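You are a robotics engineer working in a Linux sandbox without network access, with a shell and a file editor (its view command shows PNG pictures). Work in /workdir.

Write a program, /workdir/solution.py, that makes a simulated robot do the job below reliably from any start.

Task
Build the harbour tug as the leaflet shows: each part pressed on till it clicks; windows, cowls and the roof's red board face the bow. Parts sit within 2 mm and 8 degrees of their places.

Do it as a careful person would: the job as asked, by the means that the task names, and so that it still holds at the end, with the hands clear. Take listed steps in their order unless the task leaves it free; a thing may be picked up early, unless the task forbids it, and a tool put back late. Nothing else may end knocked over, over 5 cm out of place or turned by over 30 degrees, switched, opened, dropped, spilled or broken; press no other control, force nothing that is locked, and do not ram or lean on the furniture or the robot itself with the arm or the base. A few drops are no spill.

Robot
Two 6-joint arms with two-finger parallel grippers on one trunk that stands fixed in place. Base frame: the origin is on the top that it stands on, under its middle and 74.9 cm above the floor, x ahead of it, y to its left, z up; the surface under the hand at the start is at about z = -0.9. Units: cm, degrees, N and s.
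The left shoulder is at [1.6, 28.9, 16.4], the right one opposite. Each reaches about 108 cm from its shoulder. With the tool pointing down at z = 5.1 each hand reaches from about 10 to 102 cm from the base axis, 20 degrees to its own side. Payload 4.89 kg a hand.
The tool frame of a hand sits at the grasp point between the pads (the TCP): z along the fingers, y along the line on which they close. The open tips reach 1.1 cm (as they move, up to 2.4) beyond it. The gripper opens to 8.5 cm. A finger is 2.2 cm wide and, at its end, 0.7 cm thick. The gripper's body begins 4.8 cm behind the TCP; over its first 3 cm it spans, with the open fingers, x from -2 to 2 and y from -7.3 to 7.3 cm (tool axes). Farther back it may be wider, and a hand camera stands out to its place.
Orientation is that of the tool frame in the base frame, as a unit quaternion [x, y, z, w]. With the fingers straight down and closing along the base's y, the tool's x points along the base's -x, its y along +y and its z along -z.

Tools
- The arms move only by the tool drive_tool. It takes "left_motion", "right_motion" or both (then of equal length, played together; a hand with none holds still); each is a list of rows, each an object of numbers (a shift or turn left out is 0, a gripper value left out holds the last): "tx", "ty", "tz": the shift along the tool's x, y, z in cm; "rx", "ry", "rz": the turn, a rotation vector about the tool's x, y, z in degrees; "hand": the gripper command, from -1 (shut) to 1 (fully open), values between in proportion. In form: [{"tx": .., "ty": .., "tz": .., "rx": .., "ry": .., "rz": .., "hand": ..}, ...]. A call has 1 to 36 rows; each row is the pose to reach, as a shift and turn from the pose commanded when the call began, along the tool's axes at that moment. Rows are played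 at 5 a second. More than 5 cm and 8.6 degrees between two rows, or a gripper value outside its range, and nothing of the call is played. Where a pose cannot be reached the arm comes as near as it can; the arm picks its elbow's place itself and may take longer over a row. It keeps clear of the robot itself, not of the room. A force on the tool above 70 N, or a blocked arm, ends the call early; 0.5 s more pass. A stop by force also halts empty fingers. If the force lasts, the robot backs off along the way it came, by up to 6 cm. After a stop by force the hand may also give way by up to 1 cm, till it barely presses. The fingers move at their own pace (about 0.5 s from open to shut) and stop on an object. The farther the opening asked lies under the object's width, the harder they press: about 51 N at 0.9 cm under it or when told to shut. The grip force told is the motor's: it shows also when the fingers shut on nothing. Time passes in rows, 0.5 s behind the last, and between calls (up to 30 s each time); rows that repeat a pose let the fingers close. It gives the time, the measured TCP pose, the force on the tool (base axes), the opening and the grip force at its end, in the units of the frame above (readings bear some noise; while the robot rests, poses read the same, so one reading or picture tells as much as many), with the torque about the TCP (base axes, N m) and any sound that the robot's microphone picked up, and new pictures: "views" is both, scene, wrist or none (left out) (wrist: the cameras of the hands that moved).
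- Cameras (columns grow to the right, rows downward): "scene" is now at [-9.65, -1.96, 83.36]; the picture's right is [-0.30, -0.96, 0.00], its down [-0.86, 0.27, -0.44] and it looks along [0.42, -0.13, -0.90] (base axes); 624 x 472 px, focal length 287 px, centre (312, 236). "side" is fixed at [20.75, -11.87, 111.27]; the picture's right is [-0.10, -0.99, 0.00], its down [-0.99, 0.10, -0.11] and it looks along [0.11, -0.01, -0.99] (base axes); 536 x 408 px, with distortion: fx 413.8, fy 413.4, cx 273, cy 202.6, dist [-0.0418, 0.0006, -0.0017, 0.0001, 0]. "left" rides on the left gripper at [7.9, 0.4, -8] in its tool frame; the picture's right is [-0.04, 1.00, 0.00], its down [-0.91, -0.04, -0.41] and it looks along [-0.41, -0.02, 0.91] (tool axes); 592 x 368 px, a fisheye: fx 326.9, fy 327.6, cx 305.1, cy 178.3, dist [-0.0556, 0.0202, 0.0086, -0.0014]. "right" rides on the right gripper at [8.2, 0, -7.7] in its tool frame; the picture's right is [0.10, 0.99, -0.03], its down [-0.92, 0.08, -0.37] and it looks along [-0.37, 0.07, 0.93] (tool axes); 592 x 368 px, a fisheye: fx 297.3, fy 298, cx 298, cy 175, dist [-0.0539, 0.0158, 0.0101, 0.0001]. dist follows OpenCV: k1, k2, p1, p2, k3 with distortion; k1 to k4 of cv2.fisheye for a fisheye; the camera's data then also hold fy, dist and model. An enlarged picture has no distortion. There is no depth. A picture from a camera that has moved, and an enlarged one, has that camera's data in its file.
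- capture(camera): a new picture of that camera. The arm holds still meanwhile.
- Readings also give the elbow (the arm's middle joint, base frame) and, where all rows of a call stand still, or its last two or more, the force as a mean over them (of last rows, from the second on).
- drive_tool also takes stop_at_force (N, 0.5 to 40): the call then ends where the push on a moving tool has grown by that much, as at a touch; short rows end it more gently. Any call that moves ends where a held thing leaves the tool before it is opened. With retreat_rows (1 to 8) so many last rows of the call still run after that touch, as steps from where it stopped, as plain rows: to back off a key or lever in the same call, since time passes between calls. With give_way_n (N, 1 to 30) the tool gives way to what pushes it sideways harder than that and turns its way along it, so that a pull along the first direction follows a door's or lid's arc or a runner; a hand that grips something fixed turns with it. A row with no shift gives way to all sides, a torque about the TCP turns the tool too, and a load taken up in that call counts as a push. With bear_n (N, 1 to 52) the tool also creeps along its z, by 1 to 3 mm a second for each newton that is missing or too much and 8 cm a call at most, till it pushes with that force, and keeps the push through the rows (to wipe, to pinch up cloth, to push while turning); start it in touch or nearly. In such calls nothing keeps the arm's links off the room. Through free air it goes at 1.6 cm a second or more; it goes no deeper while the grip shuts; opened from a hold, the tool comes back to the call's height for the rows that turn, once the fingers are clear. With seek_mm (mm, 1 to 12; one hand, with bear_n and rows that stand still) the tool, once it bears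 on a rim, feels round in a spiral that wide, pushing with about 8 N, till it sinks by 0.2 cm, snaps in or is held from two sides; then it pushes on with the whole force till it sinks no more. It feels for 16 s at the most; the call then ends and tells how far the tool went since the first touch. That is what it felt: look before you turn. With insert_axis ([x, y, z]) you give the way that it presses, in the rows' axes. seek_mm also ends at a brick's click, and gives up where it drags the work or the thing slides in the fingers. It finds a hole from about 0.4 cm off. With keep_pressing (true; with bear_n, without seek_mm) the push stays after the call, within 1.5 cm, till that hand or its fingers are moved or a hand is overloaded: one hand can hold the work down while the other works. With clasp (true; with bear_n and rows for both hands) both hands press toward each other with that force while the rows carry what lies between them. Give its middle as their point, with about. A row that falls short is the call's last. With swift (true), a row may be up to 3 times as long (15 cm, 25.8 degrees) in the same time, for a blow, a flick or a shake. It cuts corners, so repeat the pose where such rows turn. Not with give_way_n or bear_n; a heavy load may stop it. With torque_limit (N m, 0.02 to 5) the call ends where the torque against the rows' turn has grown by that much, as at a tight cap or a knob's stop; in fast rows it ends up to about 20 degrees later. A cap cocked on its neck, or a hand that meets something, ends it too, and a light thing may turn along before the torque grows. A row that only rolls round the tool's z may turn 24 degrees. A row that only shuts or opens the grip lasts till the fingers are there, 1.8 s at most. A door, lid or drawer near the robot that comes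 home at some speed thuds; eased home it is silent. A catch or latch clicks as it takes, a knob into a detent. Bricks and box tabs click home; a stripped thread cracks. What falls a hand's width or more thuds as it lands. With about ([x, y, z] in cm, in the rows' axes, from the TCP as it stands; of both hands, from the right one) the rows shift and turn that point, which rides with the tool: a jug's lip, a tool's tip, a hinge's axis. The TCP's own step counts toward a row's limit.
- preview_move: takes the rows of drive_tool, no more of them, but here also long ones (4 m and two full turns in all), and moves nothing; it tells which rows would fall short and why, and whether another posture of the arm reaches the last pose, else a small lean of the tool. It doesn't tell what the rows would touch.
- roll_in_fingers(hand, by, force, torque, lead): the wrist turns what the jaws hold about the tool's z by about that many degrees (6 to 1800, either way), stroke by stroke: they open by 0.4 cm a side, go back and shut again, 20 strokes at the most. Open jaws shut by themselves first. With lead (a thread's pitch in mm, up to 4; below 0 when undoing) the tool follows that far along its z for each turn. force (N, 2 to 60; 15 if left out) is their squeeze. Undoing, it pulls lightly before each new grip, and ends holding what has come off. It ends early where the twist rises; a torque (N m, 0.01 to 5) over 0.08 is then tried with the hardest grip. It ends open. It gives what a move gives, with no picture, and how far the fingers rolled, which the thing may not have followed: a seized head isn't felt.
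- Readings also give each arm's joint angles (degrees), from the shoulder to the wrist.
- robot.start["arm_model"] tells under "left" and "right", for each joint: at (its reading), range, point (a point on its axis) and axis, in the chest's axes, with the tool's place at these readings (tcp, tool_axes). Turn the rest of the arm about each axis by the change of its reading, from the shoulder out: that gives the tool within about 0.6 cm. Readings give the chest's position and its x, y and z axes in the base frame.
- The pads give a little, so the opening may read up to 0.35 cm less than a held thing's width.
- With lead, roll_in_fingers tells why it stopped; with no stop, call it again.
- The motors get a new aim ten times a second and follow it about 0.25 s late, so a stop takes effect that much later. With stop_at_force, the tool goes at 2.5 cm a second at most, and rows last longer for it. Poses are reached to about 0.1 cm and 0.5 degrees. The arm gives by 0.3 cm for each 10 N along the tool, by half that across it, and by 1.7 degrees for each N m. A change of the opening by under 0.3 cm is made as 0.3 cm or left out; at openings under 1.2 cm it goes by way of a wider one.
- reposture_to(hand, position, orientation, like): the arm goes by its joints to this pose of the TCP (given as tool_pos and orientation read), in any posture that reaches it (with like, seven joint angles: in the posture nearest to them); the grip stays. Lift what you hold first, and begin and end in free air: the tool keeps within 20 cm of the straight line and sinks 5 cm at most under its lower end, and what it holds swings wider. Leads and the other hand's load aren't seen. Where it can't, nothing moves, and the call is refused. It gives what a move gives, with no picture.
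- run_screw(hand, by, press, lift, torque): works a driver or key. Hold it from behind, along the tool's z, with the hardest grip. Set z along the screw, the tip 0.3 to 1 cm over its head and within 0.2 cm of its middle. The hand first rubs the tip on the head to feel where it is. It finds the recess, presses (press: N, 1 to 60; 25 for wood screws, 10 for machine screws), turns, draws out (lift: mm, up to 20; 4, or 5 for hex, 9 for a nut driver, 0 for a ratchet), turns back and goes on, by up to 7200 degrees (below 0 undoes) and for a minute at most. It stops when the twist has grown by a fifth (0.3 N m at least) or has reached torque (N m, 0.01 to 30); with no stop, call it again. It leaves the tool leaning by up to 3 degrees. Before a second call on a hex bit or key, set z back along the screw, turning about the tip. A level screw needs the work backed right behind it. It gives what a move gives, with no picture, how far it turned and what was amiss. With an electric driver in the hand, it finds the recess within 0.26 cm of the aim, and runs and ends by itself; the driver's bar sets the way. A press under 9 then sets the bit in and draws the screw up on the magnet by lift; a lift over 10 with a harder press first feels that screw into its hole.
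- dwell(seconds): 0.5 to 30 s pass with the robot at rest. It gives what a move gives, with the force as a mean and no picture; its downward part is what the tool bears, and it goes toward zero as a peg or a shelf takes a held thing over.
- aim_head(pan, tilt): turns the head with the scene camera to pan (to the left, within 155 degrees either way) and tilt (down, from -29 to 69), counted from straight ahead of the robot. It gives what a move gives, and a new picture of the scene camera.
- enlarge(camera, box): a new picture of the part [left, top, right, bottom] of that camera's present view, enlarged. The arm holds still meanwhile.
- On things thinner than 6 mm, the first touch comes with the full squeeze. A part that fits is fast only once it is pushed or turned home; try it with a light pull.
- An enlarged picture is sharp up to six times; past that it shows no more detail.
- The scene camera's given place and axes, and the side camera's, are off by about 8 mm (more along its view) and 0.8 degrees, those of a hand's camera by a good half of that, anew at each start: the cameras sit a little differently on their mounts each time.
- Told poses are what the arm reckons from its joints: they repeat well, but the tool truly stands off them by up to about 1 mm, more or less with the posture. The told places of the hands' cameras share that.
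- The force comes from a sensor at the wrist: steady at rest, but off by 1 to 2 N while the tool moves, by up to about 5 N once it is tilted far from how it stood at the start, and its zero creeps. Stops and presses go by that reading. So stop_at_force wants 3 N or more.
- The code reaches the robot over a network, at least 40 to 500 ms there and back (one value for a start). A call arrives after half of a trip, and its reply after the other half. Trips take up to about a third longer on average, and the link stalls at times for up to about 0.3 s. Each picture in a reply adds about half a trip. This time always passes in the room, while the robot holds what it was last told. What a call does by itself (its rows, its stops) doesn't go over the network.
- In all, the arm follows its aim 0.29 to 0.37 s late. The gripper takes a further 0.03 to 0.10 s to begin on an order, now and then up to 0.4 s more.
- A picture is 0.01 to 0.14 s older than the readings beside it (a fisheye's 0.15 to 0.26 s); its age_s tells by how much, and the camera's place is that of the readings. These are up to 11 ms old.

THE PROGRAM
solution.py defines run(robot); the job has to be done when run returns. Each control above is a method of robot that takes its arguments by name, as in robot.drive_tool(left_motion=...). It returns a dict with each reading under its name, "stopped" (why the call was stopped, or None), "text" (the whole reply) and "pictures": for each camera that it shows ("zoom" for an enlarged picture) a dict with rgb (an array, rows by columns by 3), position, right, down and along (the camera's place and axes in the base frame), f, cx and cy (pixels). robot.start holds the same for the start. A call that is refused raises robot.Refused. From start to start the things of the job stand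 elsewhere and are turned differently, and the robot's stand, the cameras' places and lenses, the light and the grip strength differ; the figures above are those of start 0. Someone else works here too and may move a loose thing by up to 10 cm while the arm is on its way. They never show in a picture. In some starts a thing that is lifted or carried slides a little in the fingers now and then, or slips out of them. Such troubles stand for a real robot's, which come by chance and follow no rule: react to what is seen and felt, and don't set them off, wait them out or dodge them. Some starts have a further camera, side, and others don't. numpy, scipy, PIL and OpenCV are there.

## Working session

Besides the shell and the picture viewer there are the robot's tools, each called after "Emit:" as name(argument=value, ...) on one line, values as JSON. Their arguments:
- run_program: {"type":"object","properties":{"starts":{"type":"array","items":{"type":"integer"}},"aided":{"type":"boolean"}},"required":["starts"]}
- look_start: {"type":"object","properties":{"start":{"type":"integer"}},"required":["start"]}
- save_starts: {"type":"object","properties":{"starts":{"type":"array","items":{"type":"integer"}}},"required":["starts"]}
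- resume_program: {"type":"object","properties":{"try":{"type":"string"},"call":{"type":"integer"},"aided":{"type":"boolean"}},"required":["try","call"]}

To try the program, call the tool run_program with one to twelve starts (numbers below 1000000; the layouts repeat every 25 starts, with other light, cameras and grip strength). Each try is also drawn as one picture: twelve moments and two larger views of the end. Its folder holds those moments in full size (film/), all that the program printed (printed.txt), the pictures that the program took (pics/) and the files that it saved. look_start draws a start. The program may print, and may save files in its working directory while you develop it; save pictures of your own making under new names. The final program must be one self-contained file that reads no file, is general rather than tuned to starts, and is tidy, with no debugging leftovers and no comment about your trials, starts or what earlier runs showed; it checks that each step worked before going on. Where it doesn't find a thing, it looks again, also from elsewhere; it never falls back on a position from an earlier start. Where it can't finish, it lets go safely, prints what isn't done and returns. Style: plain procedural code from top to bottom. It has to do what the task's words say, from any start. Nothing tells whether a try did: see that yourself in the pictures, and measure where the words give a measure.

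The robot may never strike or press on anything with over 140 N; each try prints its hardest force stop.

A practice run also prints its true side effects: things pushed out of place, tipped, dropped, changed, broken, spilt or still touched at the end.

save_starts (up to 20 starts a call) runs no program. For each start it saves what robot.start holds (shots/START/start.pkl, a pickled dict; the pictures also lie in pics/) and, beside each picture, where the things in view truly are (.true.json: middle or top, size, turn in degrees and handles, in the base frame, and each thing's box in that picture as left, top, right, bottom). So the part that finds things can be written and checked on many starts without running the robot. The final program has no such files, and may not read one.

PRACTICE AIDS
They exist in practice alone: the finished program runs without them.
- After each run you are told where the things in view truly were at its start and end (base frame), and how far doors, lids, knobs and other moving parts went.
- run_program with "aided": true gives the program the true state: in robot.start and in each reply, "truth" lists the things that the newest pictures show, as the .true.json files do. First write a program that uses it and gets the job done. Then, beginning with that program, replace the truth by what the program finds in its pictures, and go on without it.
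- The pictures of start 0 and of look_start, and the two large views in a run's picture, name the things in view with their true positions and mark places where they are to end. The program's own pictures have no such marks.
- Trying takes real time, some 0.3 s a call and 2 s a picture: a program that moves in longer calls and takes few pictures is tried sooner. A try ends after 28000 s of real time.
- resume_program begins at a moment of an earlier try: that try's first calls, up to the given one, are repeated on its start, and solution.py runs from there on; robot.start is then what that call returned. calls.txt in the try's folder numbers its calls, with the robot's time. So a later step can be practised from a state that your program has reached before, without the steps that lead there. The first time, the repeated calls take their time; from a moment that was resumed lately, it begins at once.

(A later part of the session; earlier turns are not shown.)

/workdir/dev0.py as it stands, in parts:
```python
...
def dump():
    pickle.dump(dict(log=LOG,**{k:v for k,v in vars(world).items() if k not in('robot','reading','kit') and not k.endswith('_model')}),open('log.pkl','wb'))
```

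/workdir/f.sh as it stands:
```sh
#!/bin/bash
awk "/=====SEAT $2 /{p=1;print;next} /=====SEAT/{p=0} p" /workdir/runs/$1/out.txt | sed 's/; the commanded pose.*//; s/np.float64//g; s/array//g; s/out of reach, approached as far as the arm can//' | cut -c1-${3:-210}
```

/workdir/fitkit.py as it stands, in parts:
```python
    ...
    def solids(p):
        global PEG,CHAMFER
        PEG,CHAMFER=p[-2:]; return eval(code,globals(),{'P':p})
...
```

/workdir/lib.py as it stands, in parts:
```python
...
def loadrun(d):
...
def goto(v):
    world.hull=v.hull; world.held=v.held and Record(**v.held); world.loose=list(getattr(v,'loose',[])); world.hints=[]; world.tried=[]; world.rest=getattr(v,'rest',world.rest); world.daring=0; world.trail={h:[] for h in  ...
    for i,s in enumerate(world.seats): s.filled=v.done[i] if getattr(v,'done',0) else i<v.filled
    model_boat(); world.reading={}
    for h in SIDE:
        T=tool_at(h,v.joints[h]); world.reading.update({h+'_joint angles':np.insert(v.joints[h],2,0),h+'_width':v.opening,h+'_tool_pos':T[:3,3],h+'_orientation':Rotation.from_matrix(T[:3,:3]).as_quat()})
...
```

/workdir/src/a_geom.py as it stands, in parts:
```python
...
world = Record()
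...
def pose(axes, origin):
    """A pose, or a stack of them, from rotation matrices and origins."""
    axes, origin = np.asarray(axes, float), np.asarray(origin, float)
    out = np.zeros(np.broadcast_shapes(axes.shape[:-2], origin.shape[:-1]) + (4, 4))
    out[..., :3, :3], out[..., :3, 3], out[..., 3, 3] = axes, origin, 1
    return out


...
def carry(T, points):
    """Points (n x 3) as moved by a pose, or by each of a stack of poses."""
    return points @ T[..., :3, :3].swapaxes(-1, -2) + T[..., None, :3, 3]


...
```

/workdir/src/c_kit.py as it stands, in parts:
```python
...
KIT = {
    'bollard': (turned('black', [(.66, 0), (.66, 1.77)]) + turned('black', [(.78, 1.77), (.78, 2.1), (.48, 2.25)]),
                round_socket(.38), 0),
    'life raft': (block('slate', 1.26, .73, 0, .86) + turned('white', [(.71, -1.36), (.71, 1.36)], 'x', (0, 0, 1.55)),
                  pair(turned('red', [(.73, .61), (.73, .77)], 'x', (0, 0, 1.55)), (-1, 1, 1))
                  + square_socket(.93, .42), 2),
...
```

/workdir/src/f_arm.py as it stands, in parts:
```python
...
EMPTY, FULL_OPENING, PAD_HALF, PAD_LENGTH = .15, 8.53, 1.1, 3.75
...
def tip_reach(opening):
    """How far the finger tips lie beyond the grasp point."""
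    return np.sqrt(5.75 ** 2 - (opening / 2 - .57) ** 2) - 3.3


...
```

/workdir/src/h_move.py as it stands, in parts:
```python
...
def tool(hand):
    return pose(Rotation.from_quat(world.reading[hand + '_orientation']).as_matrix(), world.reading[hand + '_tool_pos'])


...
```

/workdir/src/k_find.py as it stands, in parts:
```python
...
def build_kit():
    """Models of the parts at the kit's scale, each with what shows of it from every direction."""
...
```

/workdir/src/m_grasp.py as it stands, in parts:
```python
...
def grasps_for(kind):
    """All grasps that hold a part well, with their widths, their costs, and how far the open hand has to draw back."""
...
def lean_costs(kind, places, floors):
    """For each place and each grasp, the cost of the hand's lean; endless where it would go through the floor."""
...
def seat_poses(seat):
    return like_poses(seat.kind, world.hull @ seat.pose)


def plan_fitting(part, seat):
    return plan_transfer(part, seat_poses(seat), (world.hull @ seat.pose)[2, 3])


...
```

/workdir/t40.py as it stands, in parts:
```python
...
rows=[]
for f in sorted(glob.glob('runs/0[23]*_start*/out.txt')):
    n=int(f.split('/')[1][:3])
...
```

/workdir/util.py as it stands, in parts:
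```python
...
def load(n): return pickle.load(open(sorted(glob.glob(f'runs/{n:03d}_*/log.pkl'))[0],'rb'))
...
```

```bash
cd /workdir && ./f.sh 036_start125 5 200 | grep -v "travel<" | head -70; ./f.sh 036_start126 5 200 | grep -v "travel<" | head -30
```

```text
=====SEAT 5 windlass call 233 cpu 70
photo 56 look<inspect<locate right [ 41.84 -44.51   0.78] [ 46.08 -52.18  19.79] [-22.   6. 116. 101.  90. -85.] cpu 70
photo 57 look<inspect<locate right [ 41.84 -44.51   0.78] [ 32.91 -44.36  19.83] [-19. -19. 145. 140.  93. -48.] cpu 70
INSPECT windlass [ 41.84 -44.51   0.78] -> [('windlass', ([ 41.79, -44.51,   0.86]), (0.75), 0.71)]
PLAN fit windlass [ 41.79 -44.51   0.86] up [ 0.98 -0.   -0.21] r 56/44v c1.8 play 1.2 slant 0.0 w 3.40 from [ 40.63 -42.94   2.37] to [ 31.36 -24.2    6.88]
photo 58 take_hold<pick_up<fill right [ 41.79 -44.51   0.86] [ 39.18 -40.29  18.26] [   5.   32.  158.  228.  136. -138.] cpu 72
   fit take_hold part sup 0.71 d [ 0.07 -0.06  0.  ] r [0.2 0.  0.4]
 #241 539.9 approach<take_hold<pick_up r 17 [40.76, -43.0, 3.32] F [0.1, 0.2, 2.3] w 4.59 right hand : row 11 (row 11: the arm would meet the robot's body; short by 0.3 cm and 0.0 degrees)
 #242 541.6 slide<take_hold<pick_up r 5 [40.56, -43.03, 6.87] F [0.0, 0.3, 1.2] w 4.59
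!! TROUBLE pick_up something is in the way of grasping the windlass
photo 59 look<inspect<locate right [ 41.79 -44.51   0.86] [ 32.88 -44.41  19.85] [-12. -20. 152. 151.  99. -71.] cpu 73
photo 60 look<inspect<locate right [ 41.79 -44.51   0.86] [ 49.29 -49.03  19.94] [ -14.    5.  117.  102.   98. -106.] cpu 73
INSPECT windlass [ 41.79 -44.51   0.86] -> [('windlass', ([ 41.8 , -44.52,   0.88]), (0.76), 0.78)]
PLAN fit windlass [ 41.8  -44.52   0.88] up [ 0.98  0.   -0.21] r 57/45v c3.8 play 1.2 slant 0.0 w 3.40 from [ 40.07 -42.2    2.27] to [ 31.33 -20.36   7.82]
photo 61 take_hold<pick_up<fill right [ 41.8  -44.52   0.88] [ 38.61 -39.52  18.19] [   7.   32.  158.  228.  137. -137.] cpu 74
   fit take_hold part sup 0.68 d [ 0.05 -0.04 -0.01] r [0.  0.1 0.2]
 #251 557.1 approach<take_hold<pick_up r 17 [40.09, -42.26, 3.17] F [-0.1, 0.3, 2.2] w 4.59 right hand : row 11 (row 11: the arm would meet the robot's body; short by 0.4 cm and 0.0 degrees)
 #252 558.9 slide<take_hold<pick_up r 5 [40.08, -42.2, 6.82] F [0.3, 0.4, 1.5] w 4.59
!! TROUBLE pick_up something is in the way of grasping the windlass
photo 62 look<inspect<locate right [ 41.8  -44.52   0.88] [ 32.93 -44.42  19.88] [-12. -20. 151. 150.  99. -71.] cpu 74
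photo 63 look<inspect<locate right [ 41.8  -44.52   0.88] [ 49.36 -48.92  20.05] [ -14.    5.  117.  102.   98. -106.] cpu 74
INSPECT windlass [ 41.8  -44.52   0.88] -> [('windlass', ([ 41.79, -44.52,   0.85]), (0.78), 0.81)]
PLAN fit windlass [ 41.79 -44.52   0.85] up [ 0.98  0.   -0.21] r 57/44v c6.2 play 1.2 slant 0.0 w 3.40 from [ 40.66 -43.     2.31] to [ 31.36 -24.15   6.82]
photo 64 take_hold<pick_up<fill right [ 41.79 -44.52   0.85] [ 39.03 -40.35  18.24] [   5.   33.  158.  231.  135. -139.] cpu 75
   fit take_hold part sup 0.73 d [ 0.06 -0.04 -0.  ] r [0.3 0.2 0.2]
 #261 573.7 approach<take_hold<pick_up r 17 [40.68, -43.04, 3.55] F [0.1, 0.5, 2.2] w 4.59 right hand : row 9 (row 9: the arm would meet the robot's body; short by 0.5 cm and 0.0 degrees)
 #262 575.5 slide<take_hold<pick_up r 5 [40.68, -43.04, 6.83] F [0.1, 0.3, 1.1] w 4.59
!! TROUBLE pick_up something is in the way of grasping the windlass
photo 65 look<inspect<locate right [ 41.79 -44.52   0.85] [ 32.9  -44.43  19.91] [-12. -20. 152. 150.  99. -71.] cpu 76
photo 66 look<inspect<locate right [ 41.79 -44.52   0.85] [ 49.36 -49.01  19.88] [ -14.    5.  117.  102.   98. -106.] cpu 76
INSPECT windlass [ 41.79 -44.52   0.85] -> [('windlass', ([ 41.82, -44.53,   0.88]), (0.74), 0.79)]
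PLAN fit windlass [ 41.82 -44.53   0.88] up [ 0.98 -0.   -0.21] r 56/45v c8.2 play 1.2 slant 0.0 w 3.40 from [ 40.11 -42.21   2.27] to [ 31.33 -20.36   7.82]
photo 67 take_hold<pick_up<fill right [ 41.82 -44.53   0.88] [ 38.68 -39.6   18.24] [   6.   31.  158.  226.  136. -136.] cpu 77
   fit take_hold part sup 0.72 d [ 0.01 -0.01 -0.01] r [-0.1 -0.2  0.2]
 #271 591.1 approach<take_hold<pick_up r 17 [40.08, -42.23, 3.43] F [0.4, 0.5, 2.2] w 4.59 right hand : row 9 (row 9: the arm would meet the robot's body; short by 0.4 cm and 0.0 degrees)
 #272 592.8 slide<take_hold<pick_up r 5 [40.07, -42.23, 6.77] F [0.4, 0.0, 1.1] w 4.59
!! TROUBLE pick_up something is in the way of grasping the windlass
photo 68 look<inspect<locate right [ 41.82 -44.53   0.88] [ 32.83 -44.42  19.85] [-12. -20. 152. 151.  99. -71.] cpu 78
photo 69 look<inspect<locate right [ 41.82 -44.53   0.88] [ 49.52 -48.94  19.97] [ -14.    5.  117.  102.   98. -106.] cpu 78
INSPECT windlass [ 41.82 -44.53   0.88] -> [('windlass', ([ 41.81, -44.51,   0.82]), (0.79), 0.79)]
PLAN fit windlass [ 41.81 -44.51   0.82] up [ 0.98  0.   -0.21] r 49/52v c10.4 play 1.2 slant 0.0 w 3.40 from [ 40.55 -42.82   2.44] to [ 31.36 -24.35   7.  ]
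photo 70 take_hold<pick_up<fill right [ 41.81 -44.51   0.82] [ 39.89 -41.39  18.69] [   1.   21.  159.  214.  128. -138.] cpu 79
   fit take_hold part sup 0.74 d [ 0.05 -0.06  0.02] r [0.7 0.6 0.2]
 #281 609.2 approach<take_hold<pick_up r 17 [40.6, -42.87, 2.43] F [0.1, 0.2, 2.2] w 4.59
 #282 610.5 take_hold<pick_up<fill r 2 [40.6, -42.86, 2.44] F [0.0, 0.1, 2.0] w 3.44
 #283 613.1 slide<pick_up<fill r 9 [40.65, -42.92, 7.02] F [0.4, -0.3, 0.6] w 3.44
photo 71 aim_at<fill<build right [ 31.34 -22.32   6.82] [ 31.77 -36.19  10.53] [ -36.  -26.  151.   87.   50. -140.] cpu 79
   fit check_grip part sup 0.70 d [-0.08  0.02  0.07] r [ 0.3 -0.2  0.1]
   fit check_grip part sup 0.56 d [-0.25  0.01  0.11] r [ 0.2 -8.2  0. ]
   fit sight_boat boat sup 0.62 d [0.05 0.   0.01] r [-0.  -0.  -0.2]
GOAL [ 31.41 -24.31   7.02]
 #287 622.5 touch_down<set_on_peg<fill r 11 [31.45, -24.31, 8.02] F [1.4, 1.4, -1.9] w 3.44
 #288 625.4 touch_down<set_on_peg<fill r 14 [31.41, -24.3, 7.17] F [1.5, 1.3, -1.3] w 3.44 stopped in row 11 (right hand): FORCE
 #289 626.7 bear_down<touch_down<set_on_peg r 3 [31.42, -24.32, 7.14] F [0.2, 1.6, 6.6] w 3.44
 #290 628.1 bear_down<touch_down<set_on_peg r 3 [31.42, -24.31, 7.15] F [0.8, 1.6, 3.1] w 3.44
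TOUCH 0.12 [ 0.01 -0.01] [ 31.41 -24.31]
 #291 629.6 let_go<fill<build r 1 [31.42, -24.31, 7.15] F [1.4, 1.3, -1.7] w 4.03
 #292 631.1 slide<let_go<fill r 4 [31.39, -25.5, 7.96] F [1.7, 1.6, -2.4] w 4.03
PRESSGOAL [ 31.35 -22.32   8.75]
photo 72 press_home<fill<build right [ 31.34 -22.32   5.43] [ 31.71 -30.2   20.54] [ 13. -20. 141. 122.  90. -77.] cpu 79
   fit sight_boat boat sup 0.81 d [0.01 0.01 0.  ] r [-0. -0.  0.]
 #298 641.8 approach<press_home<fill r 18 [31.37, -22.3, 8.86] F [-0.2, -0.1, 1.0] w 0.0 stopped in row 16 (right hand): FORCE
 #299 643.1 bear_down<press_home<fill r 3 [31.38, -22.3, 8.85] F [-1.1, -0.1, 6.1] w 0.0
 #300 644.4 bear_down<push_till_click<press_home r 3 [31.4, -22.3, 8.83] F [-3.6, -0.5, 14.8] w 0.0
 #301 645.8 bear_down<push_till_click<press_home r 3 [31.39, -22.32, 8.82] F [-2.0, 0.7, 19.0] w 0.0
 #302 647.1 bear_down<push_till_click<press_home r 3 [31.42, -22.35, 8.78] F [-2.6, 0.1, 24.4] w 0.0
 #303 648.5 bear_down<push_till_click<press_home r 3 [31.35, -22.3, 8.71] F [-5.9, 0.0, 31.2] w 0.0 heard: snap
 #304 649.8 bear_down<push_till_click<press_home r 3 [31.36, -22.29, 8.73] F [-2.0, -0.1, 6.4] w 0.0
 #305 651.7 slide<press_home<fill r 6 [31.35, -22.33, 13.13] F [-0.2, -0.1, -0.9] w 0.0
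=====SEAT 5 windlass call 318 cpu 98
photo 69 look<inspect<locate right [ 22.08 -39.75   0.26] [ 22.02 -31.1   19.24] [  6. -16. 141. 107. 112.  13.] cpu 98
photo 70 look<inspect<locate right [ 22.08 -39.75   0.26] [ 34.68 -39.96  16.81] [ -7.  15. 123.  88. 102. -34.] cpu 98
INSPECT windlass [ 22.08 -39.75   0.26] -> [('windlass', ([ 22.13, -39.71,   0.35]), (0.73), 0.7)]
PLAN fit windlass [ 22.13 -39.71   0.35] up [ 0.98  0.   -0.19] r 56/44v c1.9 play 1.2 slant 0.0 w 3.33 from [ 22.64 -36.91   1.78] to [27.59 -4.73  8.02]
photo 71 take_hold<pick_up<fill right [ 22.13 -39.71   0.35] [ 22.91 -34.73  17.85] [ 26.  -0. 146. 104. 132. -37.] cpu 101
   fit take_hold part sup 0.78 d [-0.01  0.03 -0.  ] r [-0.3  0.   0.1]
 #326 705.6 approach<take_hold<pick_up r 17 [22.66, -36.86, 1.83] F [-3.7, -0.3, -0.6] w 4.56
 #327 707.2 take_hold<pick_up<fill r 2 [22.66, -36.86, 1.83] F [-3.5, 0.0, -0.6] w 0.0
 #328 708.5 let_go<take_hold<pick_up r 1 [22.66, -36.86, 1.83] F [-3.4, -0.3, -0.4] w 3.88
 #329 709.9 slide<let_go<take_hold r 3 [22.64, -36.88, 2.8] F [-3.8, -0.1, -1.0] w 3.88
!! TROUBLE pick_up the fingers did not close on the windlass
photo 72 look<inspect<locate right [ 22.14 -39.68   0.35] [ 31.02 -39.78  19.17] [ -1.  -4. 133.  97. 103. -60.] cpu 101
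photo 73 look<inspect<locate right [ 22.14 -39.68   0.35] [ 17.8  -32.13  19.24] [  5. -32. 149. 112. 111.   8.] cpu 101
INSPECT windlass [ 22.14 -39.68   0.35] -> []
photo 74 look<scan<locate right [ 22.14 -39.68   0.35] [ 22.06 -39.22  38.91] [-10. -35. 121.  75. 100. -39.] cpu 102
SCAN [ 22.14 -39.68   0.35] [('green', 17, -29, 78), ('red l', 16, -24, 65), ('roof', 32, -47, 83), ('windl', 22, -46, 61), ('beaco', 24, -32, 59)] HINTS [('bolla', 10, -34, 6), ('winch', 12, -53, 26)
photo 75 look<inspect<locate right [ 22.02 -46.49   0.21] [ 29.71 -42.16  19.03] [ -1.  -4. 138. 104. 115. -56.] cpu 103
photo 76 look<inspect<locate right [ 22.02 -46.49   0.21] [ 17.74 -38.97  19.14] [  1. -34. 155. 119. 119. -25.] cpu 103
INSPECT windlass [ 22.02 -46.49   0.21] -> [('windlass', ([ 22.12, -46.43,   0.31]), (0.78), 0.66)]
PLAN fit none windlass [ 22.12 -46.43   0.31] [-0.97  0.01 -0.23]
PLAN detour windlass [ 22.12 -46.43   0.31] up [-0.97  0.01 -0.23] r 39/52 c7.6 play 1.2 slant 0.0 w 2.37 from [ 23.65 -44.68   2.6 ] to [ 36.07 -30.77   4.36]
photo 77 take_hold<pick_up<relay right [ 22.12 -46.43   0.31] [ 33.09 -37.71   8.47] [ -8. -15. 151. 113. 124. 148.] cpu 106
   fit take_hold part sup 0.75 d [ 0.03  0.01 -0.  ] r [ 0.6  0.2 -0.1]
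 #349 744.4 approach<take_hold<pick_up r 17 [23.66, -44.72, 2.63] F [-2.1, -0.3, -1.0] w 3.56
 #350 745.8 take_hold<pick_up<relay r 2 [23.66, -44.72, 2.64] F [-2.1, -0.7, -0.3] w 2.4
 #351 748.3 slide<pick_up<relay r 9 [23.67, -44.68, 7.08] F [-1.6, -0.5, -1.3] w 2.4
 #355 761.0 approach<lay_down<relay r 20 [36.05, -30.72, 4.27] F [-3.4, 0.3, 0.6] w 2.4 stopped in row 19 (right hand): FORCE
 #356 762.2 slide<lay_down<relay r 2 [36.05, -30.71, 4.37] F [-3.2, -0.2, -0.3] w 2.4
 #357 763.3 let_go<lay_down<relay r 1 [36.05, -30.71, 4.36] F [-3.3, -0.1, -0.2] w 2.96
```

```bash
cd /workdir && cat src/g_room.py; grep -n "def map_bench" -B32 -A45 src/j_colour.py
```

```text
def hull_solids():
    """The hull without its pegs: plinth, body and rail."""
    line = np.c_[RAIL, np.zeros(len(RAIL))]
    out = np.cross(Z, unit(np.gradient(line, axis=0))) * RAIL_WIDTH / 2
    out[[0, -1]] = -X * RAIL_WIDTH / 2, X * RAIL_WIDTH / 2
    posts = np.stack([line + side * out + height * Z for side in (1, -1) for height in (0, RAIL_HEIGHT)], 1)
    rail = pair([('white', posts[k:k + 2].reshape(-1, 3)) for k in range(len(line) - 1)])
    outline = np.vstack([line, line * (1, -1, 1)])
    body = [('black', np.vstack([outline - .05 * Z, outline * .9 - 2.6 * Z])), ('deck', np.vstack([outline, outline - .1 * Z]))]
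    return PLINTH + body + rail


def hull_boxes():
    line = np.c_[RAIL, np.full(len(RAIL), (RAIL_HEIGHT - 2.6) / 2)]
    sides = [bar(a * mirror, b * mirror, Z, (RAIL_HEIGHT + 2.6) / 2, RAIL_WIDTH / 2 + .03)
             for a, b in zip(line, line[1:]) for mirror in ((1, 1, 1), (1, -1, 1))]
    deck = [box((a[0], -(a[1] + b[1]) / 2, -2.6), (b[0], (a[1] + b[1]) / 2, 0)) for a, b in zip(line, line[1:])]
    rest = [box(points.min(0), points.max(0)) for _, points in PLINTH + HULL_PEGS]
    return pose(np.eye(3) * world.scale, np.zeros(3)) @ np.array(sides + deck + rest)


TRUNK = np.array([box((-6.5, -6.5, -2), (6.5, 6.5, 16)), box((-14, -4, 16), (4, 4, 90))])
PLATES = np.array([box((BASE_X - 10, m * BASE_Y - 10, -1.5), (BASE_X + 10, m * BASE_Y + 10, 0)) for m in (1, -1)])


def bench_boxes(slack):
    """Table, walls, shelf and its brackets, seen from the hull's place on the bench; slack is the doubt about it."""
    brackets = [bar((44, y, 50), (20, y, 68), Y, 2 + slack, 1.5) for y in (46, -50)]
    return np.array([box((-60, -90, -20), (60, 120, -DECK_HEIGHT * world.scale - BOARD_HEIGHT)),
                     box((43.5, -90, -20), (60, 120, 120)), box((-60, -90, -20), (60, slack - 61, 120)),
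                     box((13.5, -90, 64.5), (60, 120, 120))] + brackets)


def leaflet_boxes(left, right):
    """The leaflet and its stand, from the ends of its lower edge."""
    side = unit(left - right)
    back, middle, half = np.cross(side, Z), (left + right) / 2, norm(left - right) / 2 + .5
    return np.array([bar(middle + (1 + behind) * back, middle + 17 * back + 26 * Z, side, half, 1.2) for behind in (0, 5, 10)])


def part_boxes(kind):
    bounds = world.kit[kind].bounds[:len(KIT[kind][0])]
    return box(bounds[:, 0], bounds[:, 1])


def obstacles(without=None):
    """Boxes round all that the arms have to keep clear of."""
    loose = [grown(part.pose @ part_boxes(part.kind), .1) for part in world.loose if part is not without]
    built = [world.hull @ seat.pose @ part_boxes(seat.kind) for seat in world.seats if seat.filled]
    return np.concatenate([*world.room.values(), world.hull @ world.hull_boxes, *loose, *built])


def clearance(hand, q, load, fixed, far=2.5):
    """How far arm, hand and load stay from everything, for each set of joint angles."""
    gaps = np.full(len(q), -9.)
    k = np.flatnonzero(np.isfinite(q[:, 0]))
    if len(k):
        frames = link_frames(hand, q[k])
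        gaps[k] = box_gaps(frames[:, 4], load, fixed, far)
        frames, k = frames[gaps[k] > -1], k[gaps[k] > -1]
    if len(k):
        own = 3 * (self_gaps(hand, frames, load, far / 3) + world.daring)
        gaps[k] = np.min([gaps[k], ball_gaps(ball_middles(hand, frames), fixed, far), own], axis=0)
    return gaps


68-    for hand, q in view.joints.items():
69-        for middle, radius in zip(ball_middles(hand, link_frames(hand, q)), BALLS[:, 4]):
70-            if spot(inv(view.pose), middle)[2] > radius + 4:
71-                paint(mask, view, middle + radius * DIRECTIONS, 1)
72-    return mask
73-
74-
75-def survey_map(views, height):
76-    """The tints in the views, laid on a level plane: a stack of maps with the bench's x along the columns."""
77-    maps = []
78-    for view in views:
79-        at = pixels(view, carry(world.bench, MAP_POINTS + height * Z))
80-        seen = ((at > 0) & (at < len(view.rgb) - 1)).all(-1) & (sample(robot_mask(view), at) == 0)
81-        tints = tint(sample(cv2.GaussianBlur(view.rgb, (0, 0), 1.5), at), view.hand)
82-        maps.append(np.where(seen[..., None], tints, np.nan).astype(np.float32))
83-    return np.array(maps)
84-
85-
86-def best_rectangle(evidence, low, high):
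87-    """The frame and the corners of the slightly turned rectangle that holds the most evidence; low to high is surely inside."""
88-    best = (-np.inf,)
89-    core = ((np.array([low, high]) - MAP_POINTS[0, 0, :2]) / MAP_STEP).astype(int)
90-    for yaw in np.arange(-8, 8, .2):
91-        turned_map = sample(np.nan_to_num(evidence), (carry(turn(Z, yaw), MAP_POINTS) - MAP_POINTS[0, 0]) / MAP_STEP)
92-        sums = turned_map[core[0, 1]:core[1, 1]].sum(0).cumsum(), turned_map[:, core[0, 0]:core[1, 0]].sum(1).cumsum()
93-        ends = 1 + np.array([(s[:a].argmin(), b + s[b:].argmax()) for s, a, b in zip(sums, *core)]).T
94-        total = turned_map[ends[0, 1]:ends[1, 1], ends[0, 0]:ends[1, 0]].sum()
95-        if total > best[0]:
96-            best = total, world.bench @ turn(Z, yaw), *(MAP_POINTS[0, 0, :2] + (ends - .5) * MAP_STEP)
97-    return best[1:]
98-
99-
100:def map_bench(views):
101-    """Finds the board, the leaflet and any other large thing on the table."""
102-    top = -DECK_HEIGHT * world.scale
103-    table, shown = top - BOARD_HEIGHT, {}
104-    for name, height in (('wood', top), ('table', table)):
105-        maps = survey_map(views, height)
106-        world.tints[name] = typical_tint(maps[:, ::4, ::4].reshape(-1, 3), TINTS[name])
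107-        shown[name] = likeness(maps, (*world.tints[name][:3], .025, .3))
108-    points = carry(world.bench, MAP_POINTS + table * Z)
109-    in_open = point_gaps(points, world.hull @ world.hull_boxes[[-len(HULL_PEGS) - 1]])[..., 0] > 3
110-    frame, low, high = best_rectangle((np.fmin.reduce(shown['wood']) - .4) * in_open, (-4, -34), (16, 34))
111-    world.board = frame @ box((*low, table), (*high, top))
112-    bare = np.where(point_gaps(points, world.board[None])[..., 0] < .6, 1, np.fmax.reduce(shown['table']))
113-    frame, low, high = best_rectangle((.5 - bare) * (np.abs(MAP_POINTS[..., 0] - 24.5) < 5), (26.5, -10), (29, 10))
114-    leaflet = frame @ leaflet_boxes(np.array([low[0], high[1], table]), np.array([*low, table]))
115-    bare[point_gaps(points, frame @ box([(*low, -9)], [(60, high[1], 0)]))[..., 0] < 3] = 1
116-    large = cv2.morphologyEx(np.uint8(bare < .5), cv2.MORPH_OPEN, disc(7 / MAP_STEP))
117-    clutter = []
118-    for row in range(0, len(large), 10):
119-        columns = np.flatnonzero(np.diff(np.r_[0, large[row:row + 10].mean(0) > .3, 0])).reshape(-1, 2)
120-        clutter += [box(MAP_POINTS[row, a] + table * Z, MAP_POINTS[row, b - 1] + (MAP_STEP, 10 * MAP_STEP, table + 4)) for a, b in columns]
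121-    world.room.update(board=world.board[None], leaflet=leaflet, clutter=world.bench @ np.reshape(clutter, (-1, 4, 4)))
122-
123-
124-def outlined(view, scene):
125-    """Where outlines show on the boat's plain white tops: that is all that gives a white part away there."""
126-    tops = np.zeros(view.rgb.shape[:2], np.uint16)
127-    for number, (colour, points) in enumerate(scene):
128-        paint(tops, view, points, 0)
129-        paint(tops, view, points[points[:, 2] > points[:, 2].max() - .1], number * (colour == 'white'))
130-    tops[robot_mask(view) > 0] = 0
131-    plain = ((tops > 0) & (cv2.morphologyEx(tops, cv2.MORPH_GRADIENT, disc(1.3 * view.density + 12)) == 0))[::2, ::2]
132-    rise = cv2.morphologyEx(cv2.blur(view.tints[..., 2], (2, 2)), cv2.MORPH_GRADIENT, np.ones((3, 3)))
133-    ridge = cv2.morphologyEx(rise, cv2.MORPH_TOPHAT, np.ones((5, 5)))
134-    lines = plain & (ridge > max(.016, 6 * np.median(np.r_[0, ridge[plain]])))
135-    return cv2.morphologyEx(np.uint8(lines), cv2.MORPH_CLOSE, disc(1.6 * view.density))
136-
137-
138-def read_colours(view):
139-    """Adds to a view, for each colour, how much each pixel speaks for a loose part of that colour."""
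140-    scene = [('plate', corners) for corners in carry(PLATES, CORNERS)] + [('wood', carry(world.board, CORNERS))]
141-    scene += [(colour, carry(world.hull, points)) for colour, points in world.hull_model.solids]
142-    expected = np.zeros(view.rgb.shape[:2], np.uint8)
143-    for corners in carry(np.concatenate([world.room['leaflet'], world.room['clutter'] @ box((-1, -1, -1), (1, 1, -.5))]), CORNERS):
144-        paint(expected, view, corners, HIDDEN)
145-    for colour, points in scene:
```

```bash
cd /workdir && cat lib.py && cat > t41.py <<'E'
from lib import *
import glob,re,collections
out=[]
for d in sorted(glob.glob('runs/0[23]*_start*')):
    n=int(d.split('/')[1][:3])
    if n not in (24,26,34,36): continue
    try: V=loadrun(d)
    except Exception as e: print(d,e); continue
    build_kit(); cur=None
    for l in open(d+'/out.txt'):
        m=re.match(r'PLAN (fit|detour) (?!none)(.*?) \[.*up \[(.*?)\] (\w) (\d+)/(\d+)v? c(\S+) play (\S+) slant (\S+) w (\S+) from \[(.*?)\]',l)
        if m:
            cur=dict(run=d[5:],type=m[1],kind=m[2],up=m[3],a=int(m[5]),b=int(m[6]),c=float(m[7]),play=m[8],slant=m[9],w=float(m[10]),at=np.array(m[11].split(),float),out='ok')
        elif l.startswith('=====SEAT') or 'MEND' in l: cur=None
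        elif cur and l.startswith('photo') and 'take_hold' in l and 'bite' not in cur:
            v=V[int(l.split()[1])]; T=v.fits[0][2]; G=v.tool.copy(); G[:3,3]=cur.pop('at'); m=world.kit[cur['kind']]
            pts=[]
            for c,P in m.solids[:len(KIT[cur['kind']][0])]:
                P=carry(inv(G)@T,P); pts.append(P)
            b=[]
            for s in (1,-1):
                best=-9
                for P in pts:
                    Q=P[s*P[:,1]>cur['w']/2-.1]
                    if len(Q):
                        W=np.random.dirichlet(np.ones(len(Q))*.3,400)@Q
                        best=max(best,np.minimum(PAD_HALF-abs(W[:,0]),tip_reach(cur['w'])-W[:,2]).max())
                b.append(round(best,2))
            cur['bite']=min(b); cur['photo']=v.n; out.append(cur)
        elif l.startswith('!! TROUBLE') and cur and cur['out']=='ok': cur['out']=l.strip()[11:].replace(cur['kind'],'X').split(' ',1)[-1][:28]
pickle.dump(out,open('bites.pkl','wb'))
bins=[-99,0,.25,.3,.35,.4,.5,.6,.8,9]
for a,b in zip(bins,bins[1:]):
    r=[x for x in out if a<=x['bite']<b]
    print(a,b,len(r),dict(collections.Counter(x['out'] for x in r)),dict(collections.Counter(x['kind'] for x in r)) if b<.7 else '')
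for x in out:
    if 'close' in x['out'] or x['bite']<.4: print(*x.values())
E
export OMP_NUM_THREADS=1; time python t41.py
```

```text
import sys,pickle,glob,json,time
import util as U
def loadsrc(upto='z'):
    for f in sorted(glob.glob('src/[a-%s]_*.py'%upto)): exec(compile(open(f).read(),f,'exec'),globals())
loadsrc()
np.set_printoptions(suppress=True,linewidth=200,precision=3)
def mkview(p): return Record(rgb=p['rgb'],f=p['f'],centre=np.array([p['cx'],p['cy']])-.5,pose=U.campose(p),blurs={})
def draw(m,T,v,sz=250,pad=1.15):
    t=trace(m,T,v,.1,most=3000); c=pixels(v,spot(T,m.middle)); r=m.radius*v.f/norm(v.pose[:3,3]-T[:3,3])*pad
    k=sz/(2*r); im=cv2.warpAffine(v.rgb,np.array([[k,0,sz/2-c[0]*k],[0,k,sz/2-c[1]*k]]),(sz,sz),flags=cv2.INTER_CUBIC)
    if t:
        for a in ((t.at-c)*k+sz/2).round().astype(int):
            if 0<=a.min() and a.max()<sz: im[a[1],a[0]]=(0,255,255)
    return im
def loadrun(d):
    D=pickle.load(open(d+'/log.pkl','rb')); V=[]
    for p in D['log']:
        v=Record(**p); v.blurs={}
        if v.rgb.ndim<3: v.rgb=cv2.imdecode(v.rgb,1)
        v.pose=v.told@D['mount_error'][v.hand]; V.append(v)
    world.__dict__.update({k:x for k,x in D.items() if k!='log'}); model_boat()
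    if '018_' in d:
        dz=shift((world.hull[2,3]-world.bench[2,3])*Z); world.bench=dz@world.bench; world.board=dz@world.board; world.room={k:dz@b for k,b in world.room.items()}
    return V
def goto(v):
    world.hull=v.hull; world.held=v.held and Record(**v.held); world.loose=list(getattr(v,'loose',[])); world.hints=[]; world.tried=[]; world.rest=getattr(v,'rest',world.rest); world.daring=0; world.trail={h:[] for h in SIDE}
    for i,s in enumerate(world.seats): s.filled=v.done[i] if getattr(v,'done',0) else i<v.filled
    model_boat(); world.reading={}
    for h in SIDE:
        T=tool_at(h,v.joints[h]); world.reading.update({h+'_joint angles':np.insert(v.joints[h],2,0),h+'_width':v.opening,h+'_tool_pos':T[:3,3],h+'_orientation':Rotation.from_matrix(T[:3,:3]).as_quat()})
def prep(d):
    V=loadrun(d)
    for v in V:
        if not hasattr(v,'joints'): v.joints=getattr(v,'q',None) or {v.hand:joints_for(v.hand,v.tool)}
    world.bench=shift(world.hull[:3,3])@turn(Z,np.degrees(np.arctan(world.hull[1,1]/world.hull[0,1])))
    world.grey={h:peg_grey([v for v in V[1:13] if v.hand==h]) for h in SIDE}; world.tints=dict(TINTS)
    world.seats=[Record(kind=k,filled=False) for s in LEAFLET for k,_,_ in s]; world.loose=[]; world.room.pop('rest',0)
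    return V[13:-1 if '015' in d else -3]
NAMES={'towing winch':'winch','engine hatch':'hatch','anchor windlass':'windlass','wheelhouse roof':'roof','signal mast':'mast','roof beacon':'beacon','smokestack crown':'crown','cowl ventilator':'cowl'}
def truth(s):
    out={}
    for f in glob.glob(f'shots/{s%25}/pics/*.true.json'):
        for t in json.load(open(f))['things']: out[tuple(t['centre'])]=dict(t,kind=NAMES.get(t['name'],t['name']))
    return list(out.values())
DS=['runs/016_start0']+[f'runs/015_start{s}' for s in(2,4,20)]+sorted(glob.glob('runs/017_*'))
import resource
resource.setrlimit(resource.RLIMIT_AS,(2500000000,)*2)
-99 0 8 {'the fingers did not close on': 3, 'ok': 3, 'something is in the way of g': 2} {'cowl': 3, 'life raft': 1, 'smokestack': 3, 'mast': 1}
0 0.25 12 {'ok': 9, 'something is in the way of g': 1, 'the fingers did not close on': 2} {'windlass': 1, 'life raft': 5, 'cowl': 5, 'smokestack': 1}
0.25 0.3 22 {'ok': 17, 'the peg for the X is not whe': 1, 'something is in the way of g': 1, 'the X slipped out of the fin': 3} {'windlass': 3, 'cowl': 17, 'mast': 2}
0.3 0.35 23 {'ok': 19, 'the X does not sit well betw': 1, 'something is in the way of g': 1, 'the fingers did not close on': 2} {'cowl': 12, 'life raft': 4, 'roof': 1, 'bollard': 1, 'mast': 2, 'windlass': 3}
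0.35 0.4 19 {'ok': 19} {'life raft': 6, 'windlass': 1, 'hatch': 1, 'mast': 7, 'bollard': 3, 'cowl': 1}
0.4 0.5 68 {'ok': 62, 'something is in the way of g': 3, 'the X is no longer where it ': 1, 'the X slipped out of the fin': 2} {'bollard': 14, 'life raft': 17, 'green light': 3, 'roof': 10, 'lifeboat': 9, 'beacon': 4, 'cowl': 2, 'crown': 1, 'windlass': 5, 'hatch': 1, 'red light': 2}
0.5 0.6 128 {'ok': 124, 'the fingers did not close on': 1, 'the X slipped out of the fin': 3} {'bollard': 35, 'life raft': 9, 'hatch': 13, 'red light': 12, 'green light': 17, 'mast': 7, 'beacon': 17, 'windlass': 3, 'cowl': 8, 'roof': 4, 'crown': 3}
0.6 0.8 97 {'ok': 91, 'the X is no longer where it ': 2, 'the peg for the X is not whe': 1, 'something is in the way of g': 1, 'the X slipped out of the fin': 2} 
0.8 9 107 {'ok': 104, 'the X slipped out of the fin': 2, 'something is in the way of g': 1} 
034_start113 detour windlass  0.98  0.   -0.21 25 26 7.7 1.2 0.0 2.35 ok 0.28 64
034_start113 fit windlass  0.97  0.   -0.23 65 37 1.8 1.2 0.0 3.31 ok 0.22 67
034_start113 fit cowl  1.    0.01 -0.01 60 30 1.6 1.2 0.0 1.21 ok 0.3 92
034_start113 fit cowl  1.   -0.02  0.01 37 52 1.9 1.2 0.0 1.21 ok 0.3 97
034_start116 fit life raft  0.01  1.   -0.02 53 37 0.3 1.2 0.0 2.59 ok 0.34 50
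034_start116 fit cowl  1.   -0.02 -0.01 30 59 1.9 0.6 0.0 1.18 ok 0.3 83
034_start116 fit cowl  1.    0.01 -0.03 31 59 1.9 1.2 0.0 1.18 ok 0.3 88
034_start116 fit roof  0.01 -0.02  1.   1 0 -1.0 1.2 0.0 4.84 the X does not sit well betw 0.3 114
034_start117 fit bollard -0.98  0.18  0.07 56 29 1.6 1.2 0.0 1.52 the fingers did not close on 0.51 35
034_start117 fit life raft  0. -1.  0. 44 44 0.2 1.2 0.0 2.65 ok 0.37 54
034_start117 fit cowl  1.    0.01 -0.01 53 37 1.7 1.2 0.0 1.21 ok 0.28 89
034_start117 fit cowl  1.   -0.01 -0.01 45 44 2.0 1.2 0.0 1.21 ok 0.29 94
034_start118 fit life raft -0.    1.    0.01 52 37 0.1 1.2 0.0 2.76 ok 0.37 57
034_start118 fit life raft  0.   -1.    0.01 21 67 3.5 0.6 0.8 2.76 ok 0.18 62
034_start118 detour windlass -0.98  0.01 -0.2  31 32 6.0 1.2 0.0 2.46 ok 0.37 67
034_start118 fit cowl  1.   -0.01 -0.01 52 37 1.9 1.2 0.0 1.26 ok 0.3 103
034_start118 fit mast -1.    0.01  0.07 48 37 1.0 1.2 0.0 1.26 ok 0.29 142
034_start119 detour life raft -0.    1.    0.01 38 37 1.0 1.2 0.0 2.77 ok 0.37 53
034_start119 fit hatch -0.  0.  1. 0 0 -1.3 1.2 0.0 5.15 ok 0.37 69
034_start119 fit cowl  1.   -0.   -0.01 38 52 1.7 1.2 0.0 1.26 ok 0.29 100
034_start119 fit mast  1.    0.01 -0.06 55 37 1.2 1.2 0.0 1.26 ok 0.36 142
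034_start120 fit life raft -0.01  1.   -0.01 38 52 0.2 1.2 0.0 2.61 ok 0.39 56
034_start120 fit cowl  1.    0.01 -0.01 60 30 1.6 1.2 0.0 1.19 ok 0.28 89
034_start120 fit cowl  1.   -0.   -0.01 30 60 1.9 1.2 0.0 1.19 ok 0.3 97
034_start121 detour bollard -0.89 -0.45  0.09 8 8 3.3 1.2 0.0 2.12 ok 0.31 72
034_start121 fit cowl  1.   -0.02 -0.01 60 30 1.7 1.2 0.0 1.17 ok 0.29 124
034_start121 fit cowl  1.    0.   -0.02 31 60 2.0 1.2 0.0 1.17 ok 0.29 129
034_start139 detour cowl 0.03 1.   0.04 5 5 3.6 1.2 0.0 1.23 ok 0.22 90
034_start139 fit cowl  1.   -0.08  0.   37 52 2.0 1.2 0.0 1.23 ok 0.29 98
034_start139 fit mast -1.   0.   0.1 39 45 1.6 1.2 0.0 1.23 ok 0.37 137
036_start122 fit life raft -0.   -1.   -0.01 53 37 0.3 1.2 0.0 2.59 ok 0.34 58
036_start122 fit life raft  0. -1. -0. 52 37 0.3 1.2 0.0 2.59 ok 0.38 66
036_start122 fit cowl  1.    0.   -0.03 61 29 1.7 1.2 0.0 1.18 ok 0.28 103
036_start122 detour cowl  1.   -0.01 -0.01 38 36 4.5 1.8 0.0 1.18 the fingers did not close on -1.17 108
036_start122 detour cowl  1.   -0.02 -0.02 57 37 2.0 1.8 0.0 1.18 ok 0.14 111
036_start123 detour bollard -0.71  0.7   0.04 16 11 1.7 0.6 0.0 1.33 ok 0.39 35
036_start123 fit cowl  1.   -0.01 -0.02 38 52 1.8 1.2 0.0 1.25 ok 0.3 103
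036_start123 fit mast  1.    0.02 -0.05 47 45 1.2 1.2 0.0 1.25 ok 0.34 142
036_start124 fit life raft -0.    1.   -0.01 52 37 1.2 1.2 0.0 2.74 ok 0.34 90
036_start124 fit cowl  1.    0.01 -0.01 45 44 2.5 1.2 0.0 1.25 the peg for the X is not whe 0.28 137
036_start124 fit cowl  1.    0.01 -0.01 38 52 1.7 1.2 0.0 1.25 ok 0.3 150
036_start124 fit mast 0.99 0.01 0.12 53 29 1.1 1.2 0.0 1.25 ok 0.37 189
036_start125 fit windlass  0.98  0.   -0.21 57 45 3.8 1.2 0.0 3.4 something is in the way of g 0.29 61
036_start125 fit windlass  0.98 -0.   -0.21 56 45 8.2 1.2 0.0 3.4 something is in the way of g 0.3 67
036_start125 fit cowl  1.    0.01 -0.02 46 44 1.9 1.2 0.0 1.24 ok 0.3 106
036_start125 fit mast -1.   -0.01 -0.05 55 37 1.4 1.2 0.0 1.24 ok 0.38 148
036_start126 detour life raft -0.  1.  0. 15 15 1.0 1.2 0.0 2.67 ok 0.08 63
036_start126 fit windlass  0.98  0.   -0.19 56 44 1.9 1.2 0.0 3.33 the fingers did not close on 0.3 71
036_start126 fit cowl  1.   -0.01 -0.   45 45 1.7 1.2 0.0 1.22 ok 0.29 108
036_start126 fit cowl  1.    0.01 -0.01 30 60 1.9 1.2 0.0 1.22 ok 0.3 113
036_start126 fit mast  1.    0.   -0.05 55 37 1.2 1.2 0.0 1.22 ok 0.3 152
036_start127 detour bollard -0.98 -0.19  0.08 52 30 3.6 1.2 0.0 2.3 ok 0.37 30
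036_start127 fit windlass  0.98  0.   -0.22 42 59 2.9 0.6 0.0 3.47 the fingers did not close on 0.32 64
036_start127 fit windlass  0.98 -0.   -0.21 42 59 5.9 0.6 0.0 3.47 ok 0.29 67
036_start127 fit cowl  1.   -0.02 -0.01 45 45 1.7 1.2 0.0 1.27 ok 0.29 92
036_start127 fit cowl  1.   -0.02 -0.01 45 45 1.8 1.2 0.0 1.27 ok 0.29 97
036_start127 fit mast -1.   -0.01 -0.05 55 37 1.2 1.2 0.0 1.27 ok 0.37 139
036_start132 detour life raft -0.8  -0.6   0.07 6 30 4.1 1.8 0.0 2.16 ok -0.67 53
036_start132 fit life raft  0.    1.   -0.01 38 52 0.3 1.2 0.0 2.6 ok 0.39 67
036_start132 fit cowl  1.   -0.01 -0.02 45 45 2.8 1.2 0.0 1.18 the X slipped out of the fin 0.28 100
036_start132 fit cowl  0.05 -1.    0.02 21 67 1.1 1.2 0.0 1.18 ok 0.3 104
036_start132 fit cowl  1. -0. -0. 60 30 2.2 1.2 0.0 1.18 ok 0.28 109
036_start132 detour smokestack -0.9  -0.44 -0.   52 30 3.8 0.6 0.0 3.73 something is in the way of g -0.06 137
036_start132 detour smokestack -0.88 -0.47  0.   52 52 6.4 0.6 0.0 3.73 something is in the way of g 0.06 140
036_start132 detour smokestack -0.91 -0.42  0.   38 60 11.8 0.6 0.0 3.73 something is in the way of g -0.01 149
036_start132 detour smokestack -0.9  -0.43  0.   52 52 11.8 0.6 0.8 3.73 ok -0.13 152
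036_start132 detour mast  1.   -0.   -0.05 52 40 4.8 1.8 0.0 0.57 ok -0.88 187
036_start133 fit life raft  0.01 -1.   -0.01 45 44 2.4 1.2 0.0 2.76 ok 0.12 52
036_start133 fit life raft -0.    1.   -0.01 53 37 2.2 1.2 0.0 2.76 ok 0.09 57
036_start133 detour cowl  0.05 -1.    0.03 20 67 0.6 0.6 0.0 1.26 the fingers did not close on -0.26 90
036_start133 detour cowl  0.05 -1.    0.03 6 6 3.6 1.2 0.0 1.26 the fingers did not close on 0.13 93
036_start133 detour cowl  0.05 -1.    0.03 35 52 0.7 1.2 0.0 1.26 the fingers did not close on -0.18 96
036_start133 fit cowl  0.05 -1.    0.03 58 29 0.2 1.2 0.0 1.26 ok 0.3 102
036_start133 fit mast -0.99 -0.04 -0.12 59 37 1.3 1.2 0.0 1.26 ok 0.37 143
036_start134 fit cowl  1.   -0.01 -0.01 60 30 1.9 1.2 0.0 1.25 the X slipped out of the fin 0.29 108
036_start134 fit cowl  0.06 -1.    0.03 50 37 0.8 1.2 0.0 1.25 the fingers did not close on 0.22 112
036_start134 fit cowl  0.06 -1.    0.03 20 67 1.5 1.2 0.0 1.25 ok 0.39 115
036_start134 fit mast  1.    0.01 -0.05 55 37 1.9 1.2 0.0 1.25 the X slipped out of the fin 0.29 158
036_start134 fit mast -0.97  0.24 -0.04 41 52 3.3 1.2 0.0 1.25 ok 0.37 162
036_start136 detour bollard 0.14 0.99 0.07 42 52 8.1 1.2 0.0 2.17 ok 0.36 35
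036_start136 fit life raft  0.   -1.   -0.01 45 45 0.7 1.2 0.0 2.62 ok 0.32 51
036_start136 fit life raft -0. -1.  0. 37 52 2.7 0.6 0.0 2.62 ok 0.17 56
036_start136 detour cowl  0.95 -0.01  0.31 27 45 3.3 0.6 0.8 1.2 ok 0.24 86
036_start136 fit cowl  1.    0.   -0.02 31 59 1.7 1.2 0.0 1.2 ok 0.29 89
036_start136 fit cowl  1.   -0.   -0.01 30 59 1.9 1.2 0.0 1.2 ok 0.29 94
real	1m17.687s
user	1m15.209s
sys	0m1.711s
```

```bash
cd /workdir && cat > t42.py <<'E'
from lib import *
out=pickle.load(open('bites.pkl','rb'))
for x in out:
    if x['kind'] in('windlass',): print(*x.values())
V=loadrun('runs/036_start125'); build_kit(); v=V[58]; goto(v)
part=[p for p in world.loose if p.kind=='windlass'][0]; seat=world.seats[5]
g=grasps_for('windlass'); print(len(g.cost),np.unique(g.width),[g.cost[g.width==w].min() for w in np.unique(g.width)])
taking=lean_costs('windlass',part.pose[None],carry(part.pose,world.kit['windlass'].corners)[:,2].min())[0]
putting=lean_costs('windlass',seat_poses(seat),(world.hull@seat.pose)[2,3]).min(0)
tot=taking+putting+g.cost
for k in np.argsort(tot)[:400:40]: print(tot[k],taking[k],putting[k],g.cost[k],g.pose[k][:3,3],g.pose[k][:3,2],g.width[k])
pl=plan_fitting(part,seat); print(pl.cost,pl.grasp)
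E
export OMP_NUM_THREADS=1; time python t42.py
```

```text
034_start113 detour windlass  0.81 -0.01 -0.58 54 54 33.9 1.2 0.0 3.31 ok 1.09 61
034_start113 detour windlass  0.98  0.   -0.21 25 26 7.7 1.2 0.0 2.35 ok 0.28 64
034_start113 fit windlass  0.97  0.   -0.23 65 37 1.8 1.2 0.0 3.31 ok 0.22 67
034_start116 detour windlass  0.98 -0.01 -0.2  3 0 -0.1 1.2 0.0 3.24 ok 0.84 55
034_start116 fit windlass  0.98  0.01 -0.22 50 52 1.1 1.2 0.0 3.24 ok 0.79 58
034_start117 fit windlass -0.98 -0.   -0.2  49 52 0.9 1.2 0.0 3.31 ok 0.53 64
034_start118 detour windlass -0.98  0.01 -0.2  31 32 6.0 1.2 0.0 2.46 ok 0.37 67
034_start118 fit windlass  0.98  0.   -0.2  56 44 0.9 1.2 0.0 3.45 ok 0.82 70
034_start119 detour windlass  0.98 -0.   -0.21 2 0 -0.4 1.2 0.0 3.46 ok 1.1 61
034_start119 fit windlass  0.98  0.01 -0.21 42 59 1.3 1.2 0.0 3.46 ok 0.71 64
034_start120 fit windlass  0.98  0.   -0.21 49 52 1.2 1.2 0.0 3.26 ok 0.8 61
034_start121 detour windlass  0.98  0.   -0.2  3 0 -0.6 1.2 0.0 3.21 ok 1.09 93
034_start121 fit windlass  0.98 -0.01 -0.2  56 45 1.3 1.2 0.0 3.21 ok 0.78 96
034_start139 fit windlass  0.98 -0.   -0.21 41 59 1.3 1.2 0.0 3.37 ok 0.74 61
036_start122 detour windlass  0.97  0.   -0.22 57 44 0.7 1.2 0.0 3.24 ok 0.5 71
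036_start122 fit windlass -0.01 -0.    1.   6 7 -1.3 1.2 0.0 3.24 ok 1.09 74
036_start123 detour windlass  0.98 -0.   -0.21 40 38 2.0 1.2 0.0 3.44 ok 1.02 64
036_start123 fit windlass  0.98 -0.   -0.2  64 37 2.0 1.2 0.0 3.44 ok 0.45 67
036_start124 detour windlass  0.98 -0.   -0.22 2 0 -0.2 1.2 0.0 3.43 ok 1.09 95
036_start124 fit windlass  0.98  0.01 -0.2  49 52 1.3 1.2 0.0 3.43 ok 0.47 98
036_start125 fit windlass  0.98 -0.   -0.21 56 44 1.8 1.2 0.0 3.4 something is in the way of g 0.77 58
036_start125 fit windlass  0.98  0.   -0.21 57 45 3.8 1.2 0.0 3.4 something is in the way of g 0.29 61
036_start125 fit windlass  0.98  0.   -0.21 57 44 6.2 1.2 0.0 3.4 something is in the way of g 0.83 64
036_start125 fit windlass  0.98 -0.   -0.21 56 45 8.2 1.2 0.0 3.4 something is in the way of g 0.3 67
036_start125 fit windlass  0.98  0.   -0.21 49 52 10.4 1.2 0.0 3.4 ok 0.78 70
036_start126 fit windlass  0.98  0.   -0.19 56 44 1.9 1.2 0.0 3.33 the fingers did not close on 0.3 71
036_start126 detour windlass -0.97  0.01 -0.23 39 52 7.6 1.2 0.0 2.37 ok 0.4 77
036_start126 fit windlass  0.   -1.    0.01 52 37 1.7 1.2 0.0 1.92 ok 0.46 80
036_start127 fit windlass  0.98  0.   -0.22 42 59 2.9 0.6 0.0 3.47 the fingers did not close on 0.32 64
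036_start127 fit windlass  0.98 -0.   -0.21 42 59 5.9 0.6 0.0 3.47 ok 0.29 67
036_start132 detour windlass  0.98 -0.01 -0.21 10 10 3.2 1.2 0.0 3.25 ok 1.1 72
036_start132 fit windlass  0.98  0.   -0.2  49 52 1.1 1.2 0.0 3.25 ok 0.57 75
036_start133 detour windlass -0.98  0.   -0.21 3 0 -0.3 1.2 0.0 3.45 ok 1.1 62
036_start133 fit windlass -0.98 -0.01 -0.2  41 60 1.4 1.2 0.0 3.45 ok 0.75 65
036_start134 fit windlass -0.98 -0.01 -0.2  64 37 1.1 1.2 0.0 3.44 ok 0.48 75
036_start136 fit windlass  0.98  0.01 -0.21 57 44 1.5 1.2 0.0 3.28 ok 0.69 61
173250 [0.921 1.081 1.962 2.252 2.422 3.403] [np.float64(2.580958114404563), np.float64(-0.2806305776737035), np.float64(-2.8670683932529926), np.float64(-0.3019892127300685), np.float64(-0.2037108653208981), np.float64(-2.842632029379873)]
-0.43715441090533425 0.85115194 0.94283926 -2.2311456189818113 [1.836 0.    2.385] [-0.793  0.    -0.609] 3.403003929296056
-0.033376781754052676 0.6649967 1.1948364 -1.8932097838445068 [2.235 0.    2.675] [-0.866  0.    -0.5  ] 3.403003929296056
0.17025157013796655 0.6649967 1.1948364 -1.6895814319524876 [2.149 0.    2.984] [-0.866  0.    -0.5  ] 3.403003929296056
0.34990885440014363 0.3855358 1.8734431 -1.9090699892888212 [2.227 0.    2.349] [-0.966  0.    -0.259] 3.403003929296056
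0.5511628188789208 2.1170988 0.3197678 -1.8857037029564063 [1.302 0.    3.09 ] [-0.383  0.    -0.924] 3.403003929296056
0.7842019806770444 2.1170988 0.3197678 -1.6526645411582828 [1.561 0.    2.982] [-0.383  0.    -0.924] 3.403003929296056
0.9815898407347633 0.6649967 1.1948364 -0.8782431613556908 [2.599 0.    2.525] [-0.866  0.    -0.5  ] 3.403003929296056
1.139987812128062 0.51323956 1.5032735 -0.8765252970790913 [2.32  0.    3.037] [-0.924  0.    -0.383] 3.403003929296056
1.2619960447589316 1.0818405 0.7392839 -0.5591283897121988 [2.542 0.    2.596] [-0.707  0.    -0.707] 3.403003929296056
1.4706830010131133 2.1170988 0.3197678 -0.9661835208222139 [1.837 0.    3.648] [-0.383  0.    -0.924] 3.403003929296056
1.7792642 [[ 0.707  0.    -0.707  1.882]
 [ 0.    -1.     0.     0.   ]
 [-0.707 -0.    -0.707  2.803]
 [ 0.     0.     0.     1.   ]]
real	0m3.837s
user	0m3.694s
sys	0m0.128s
```

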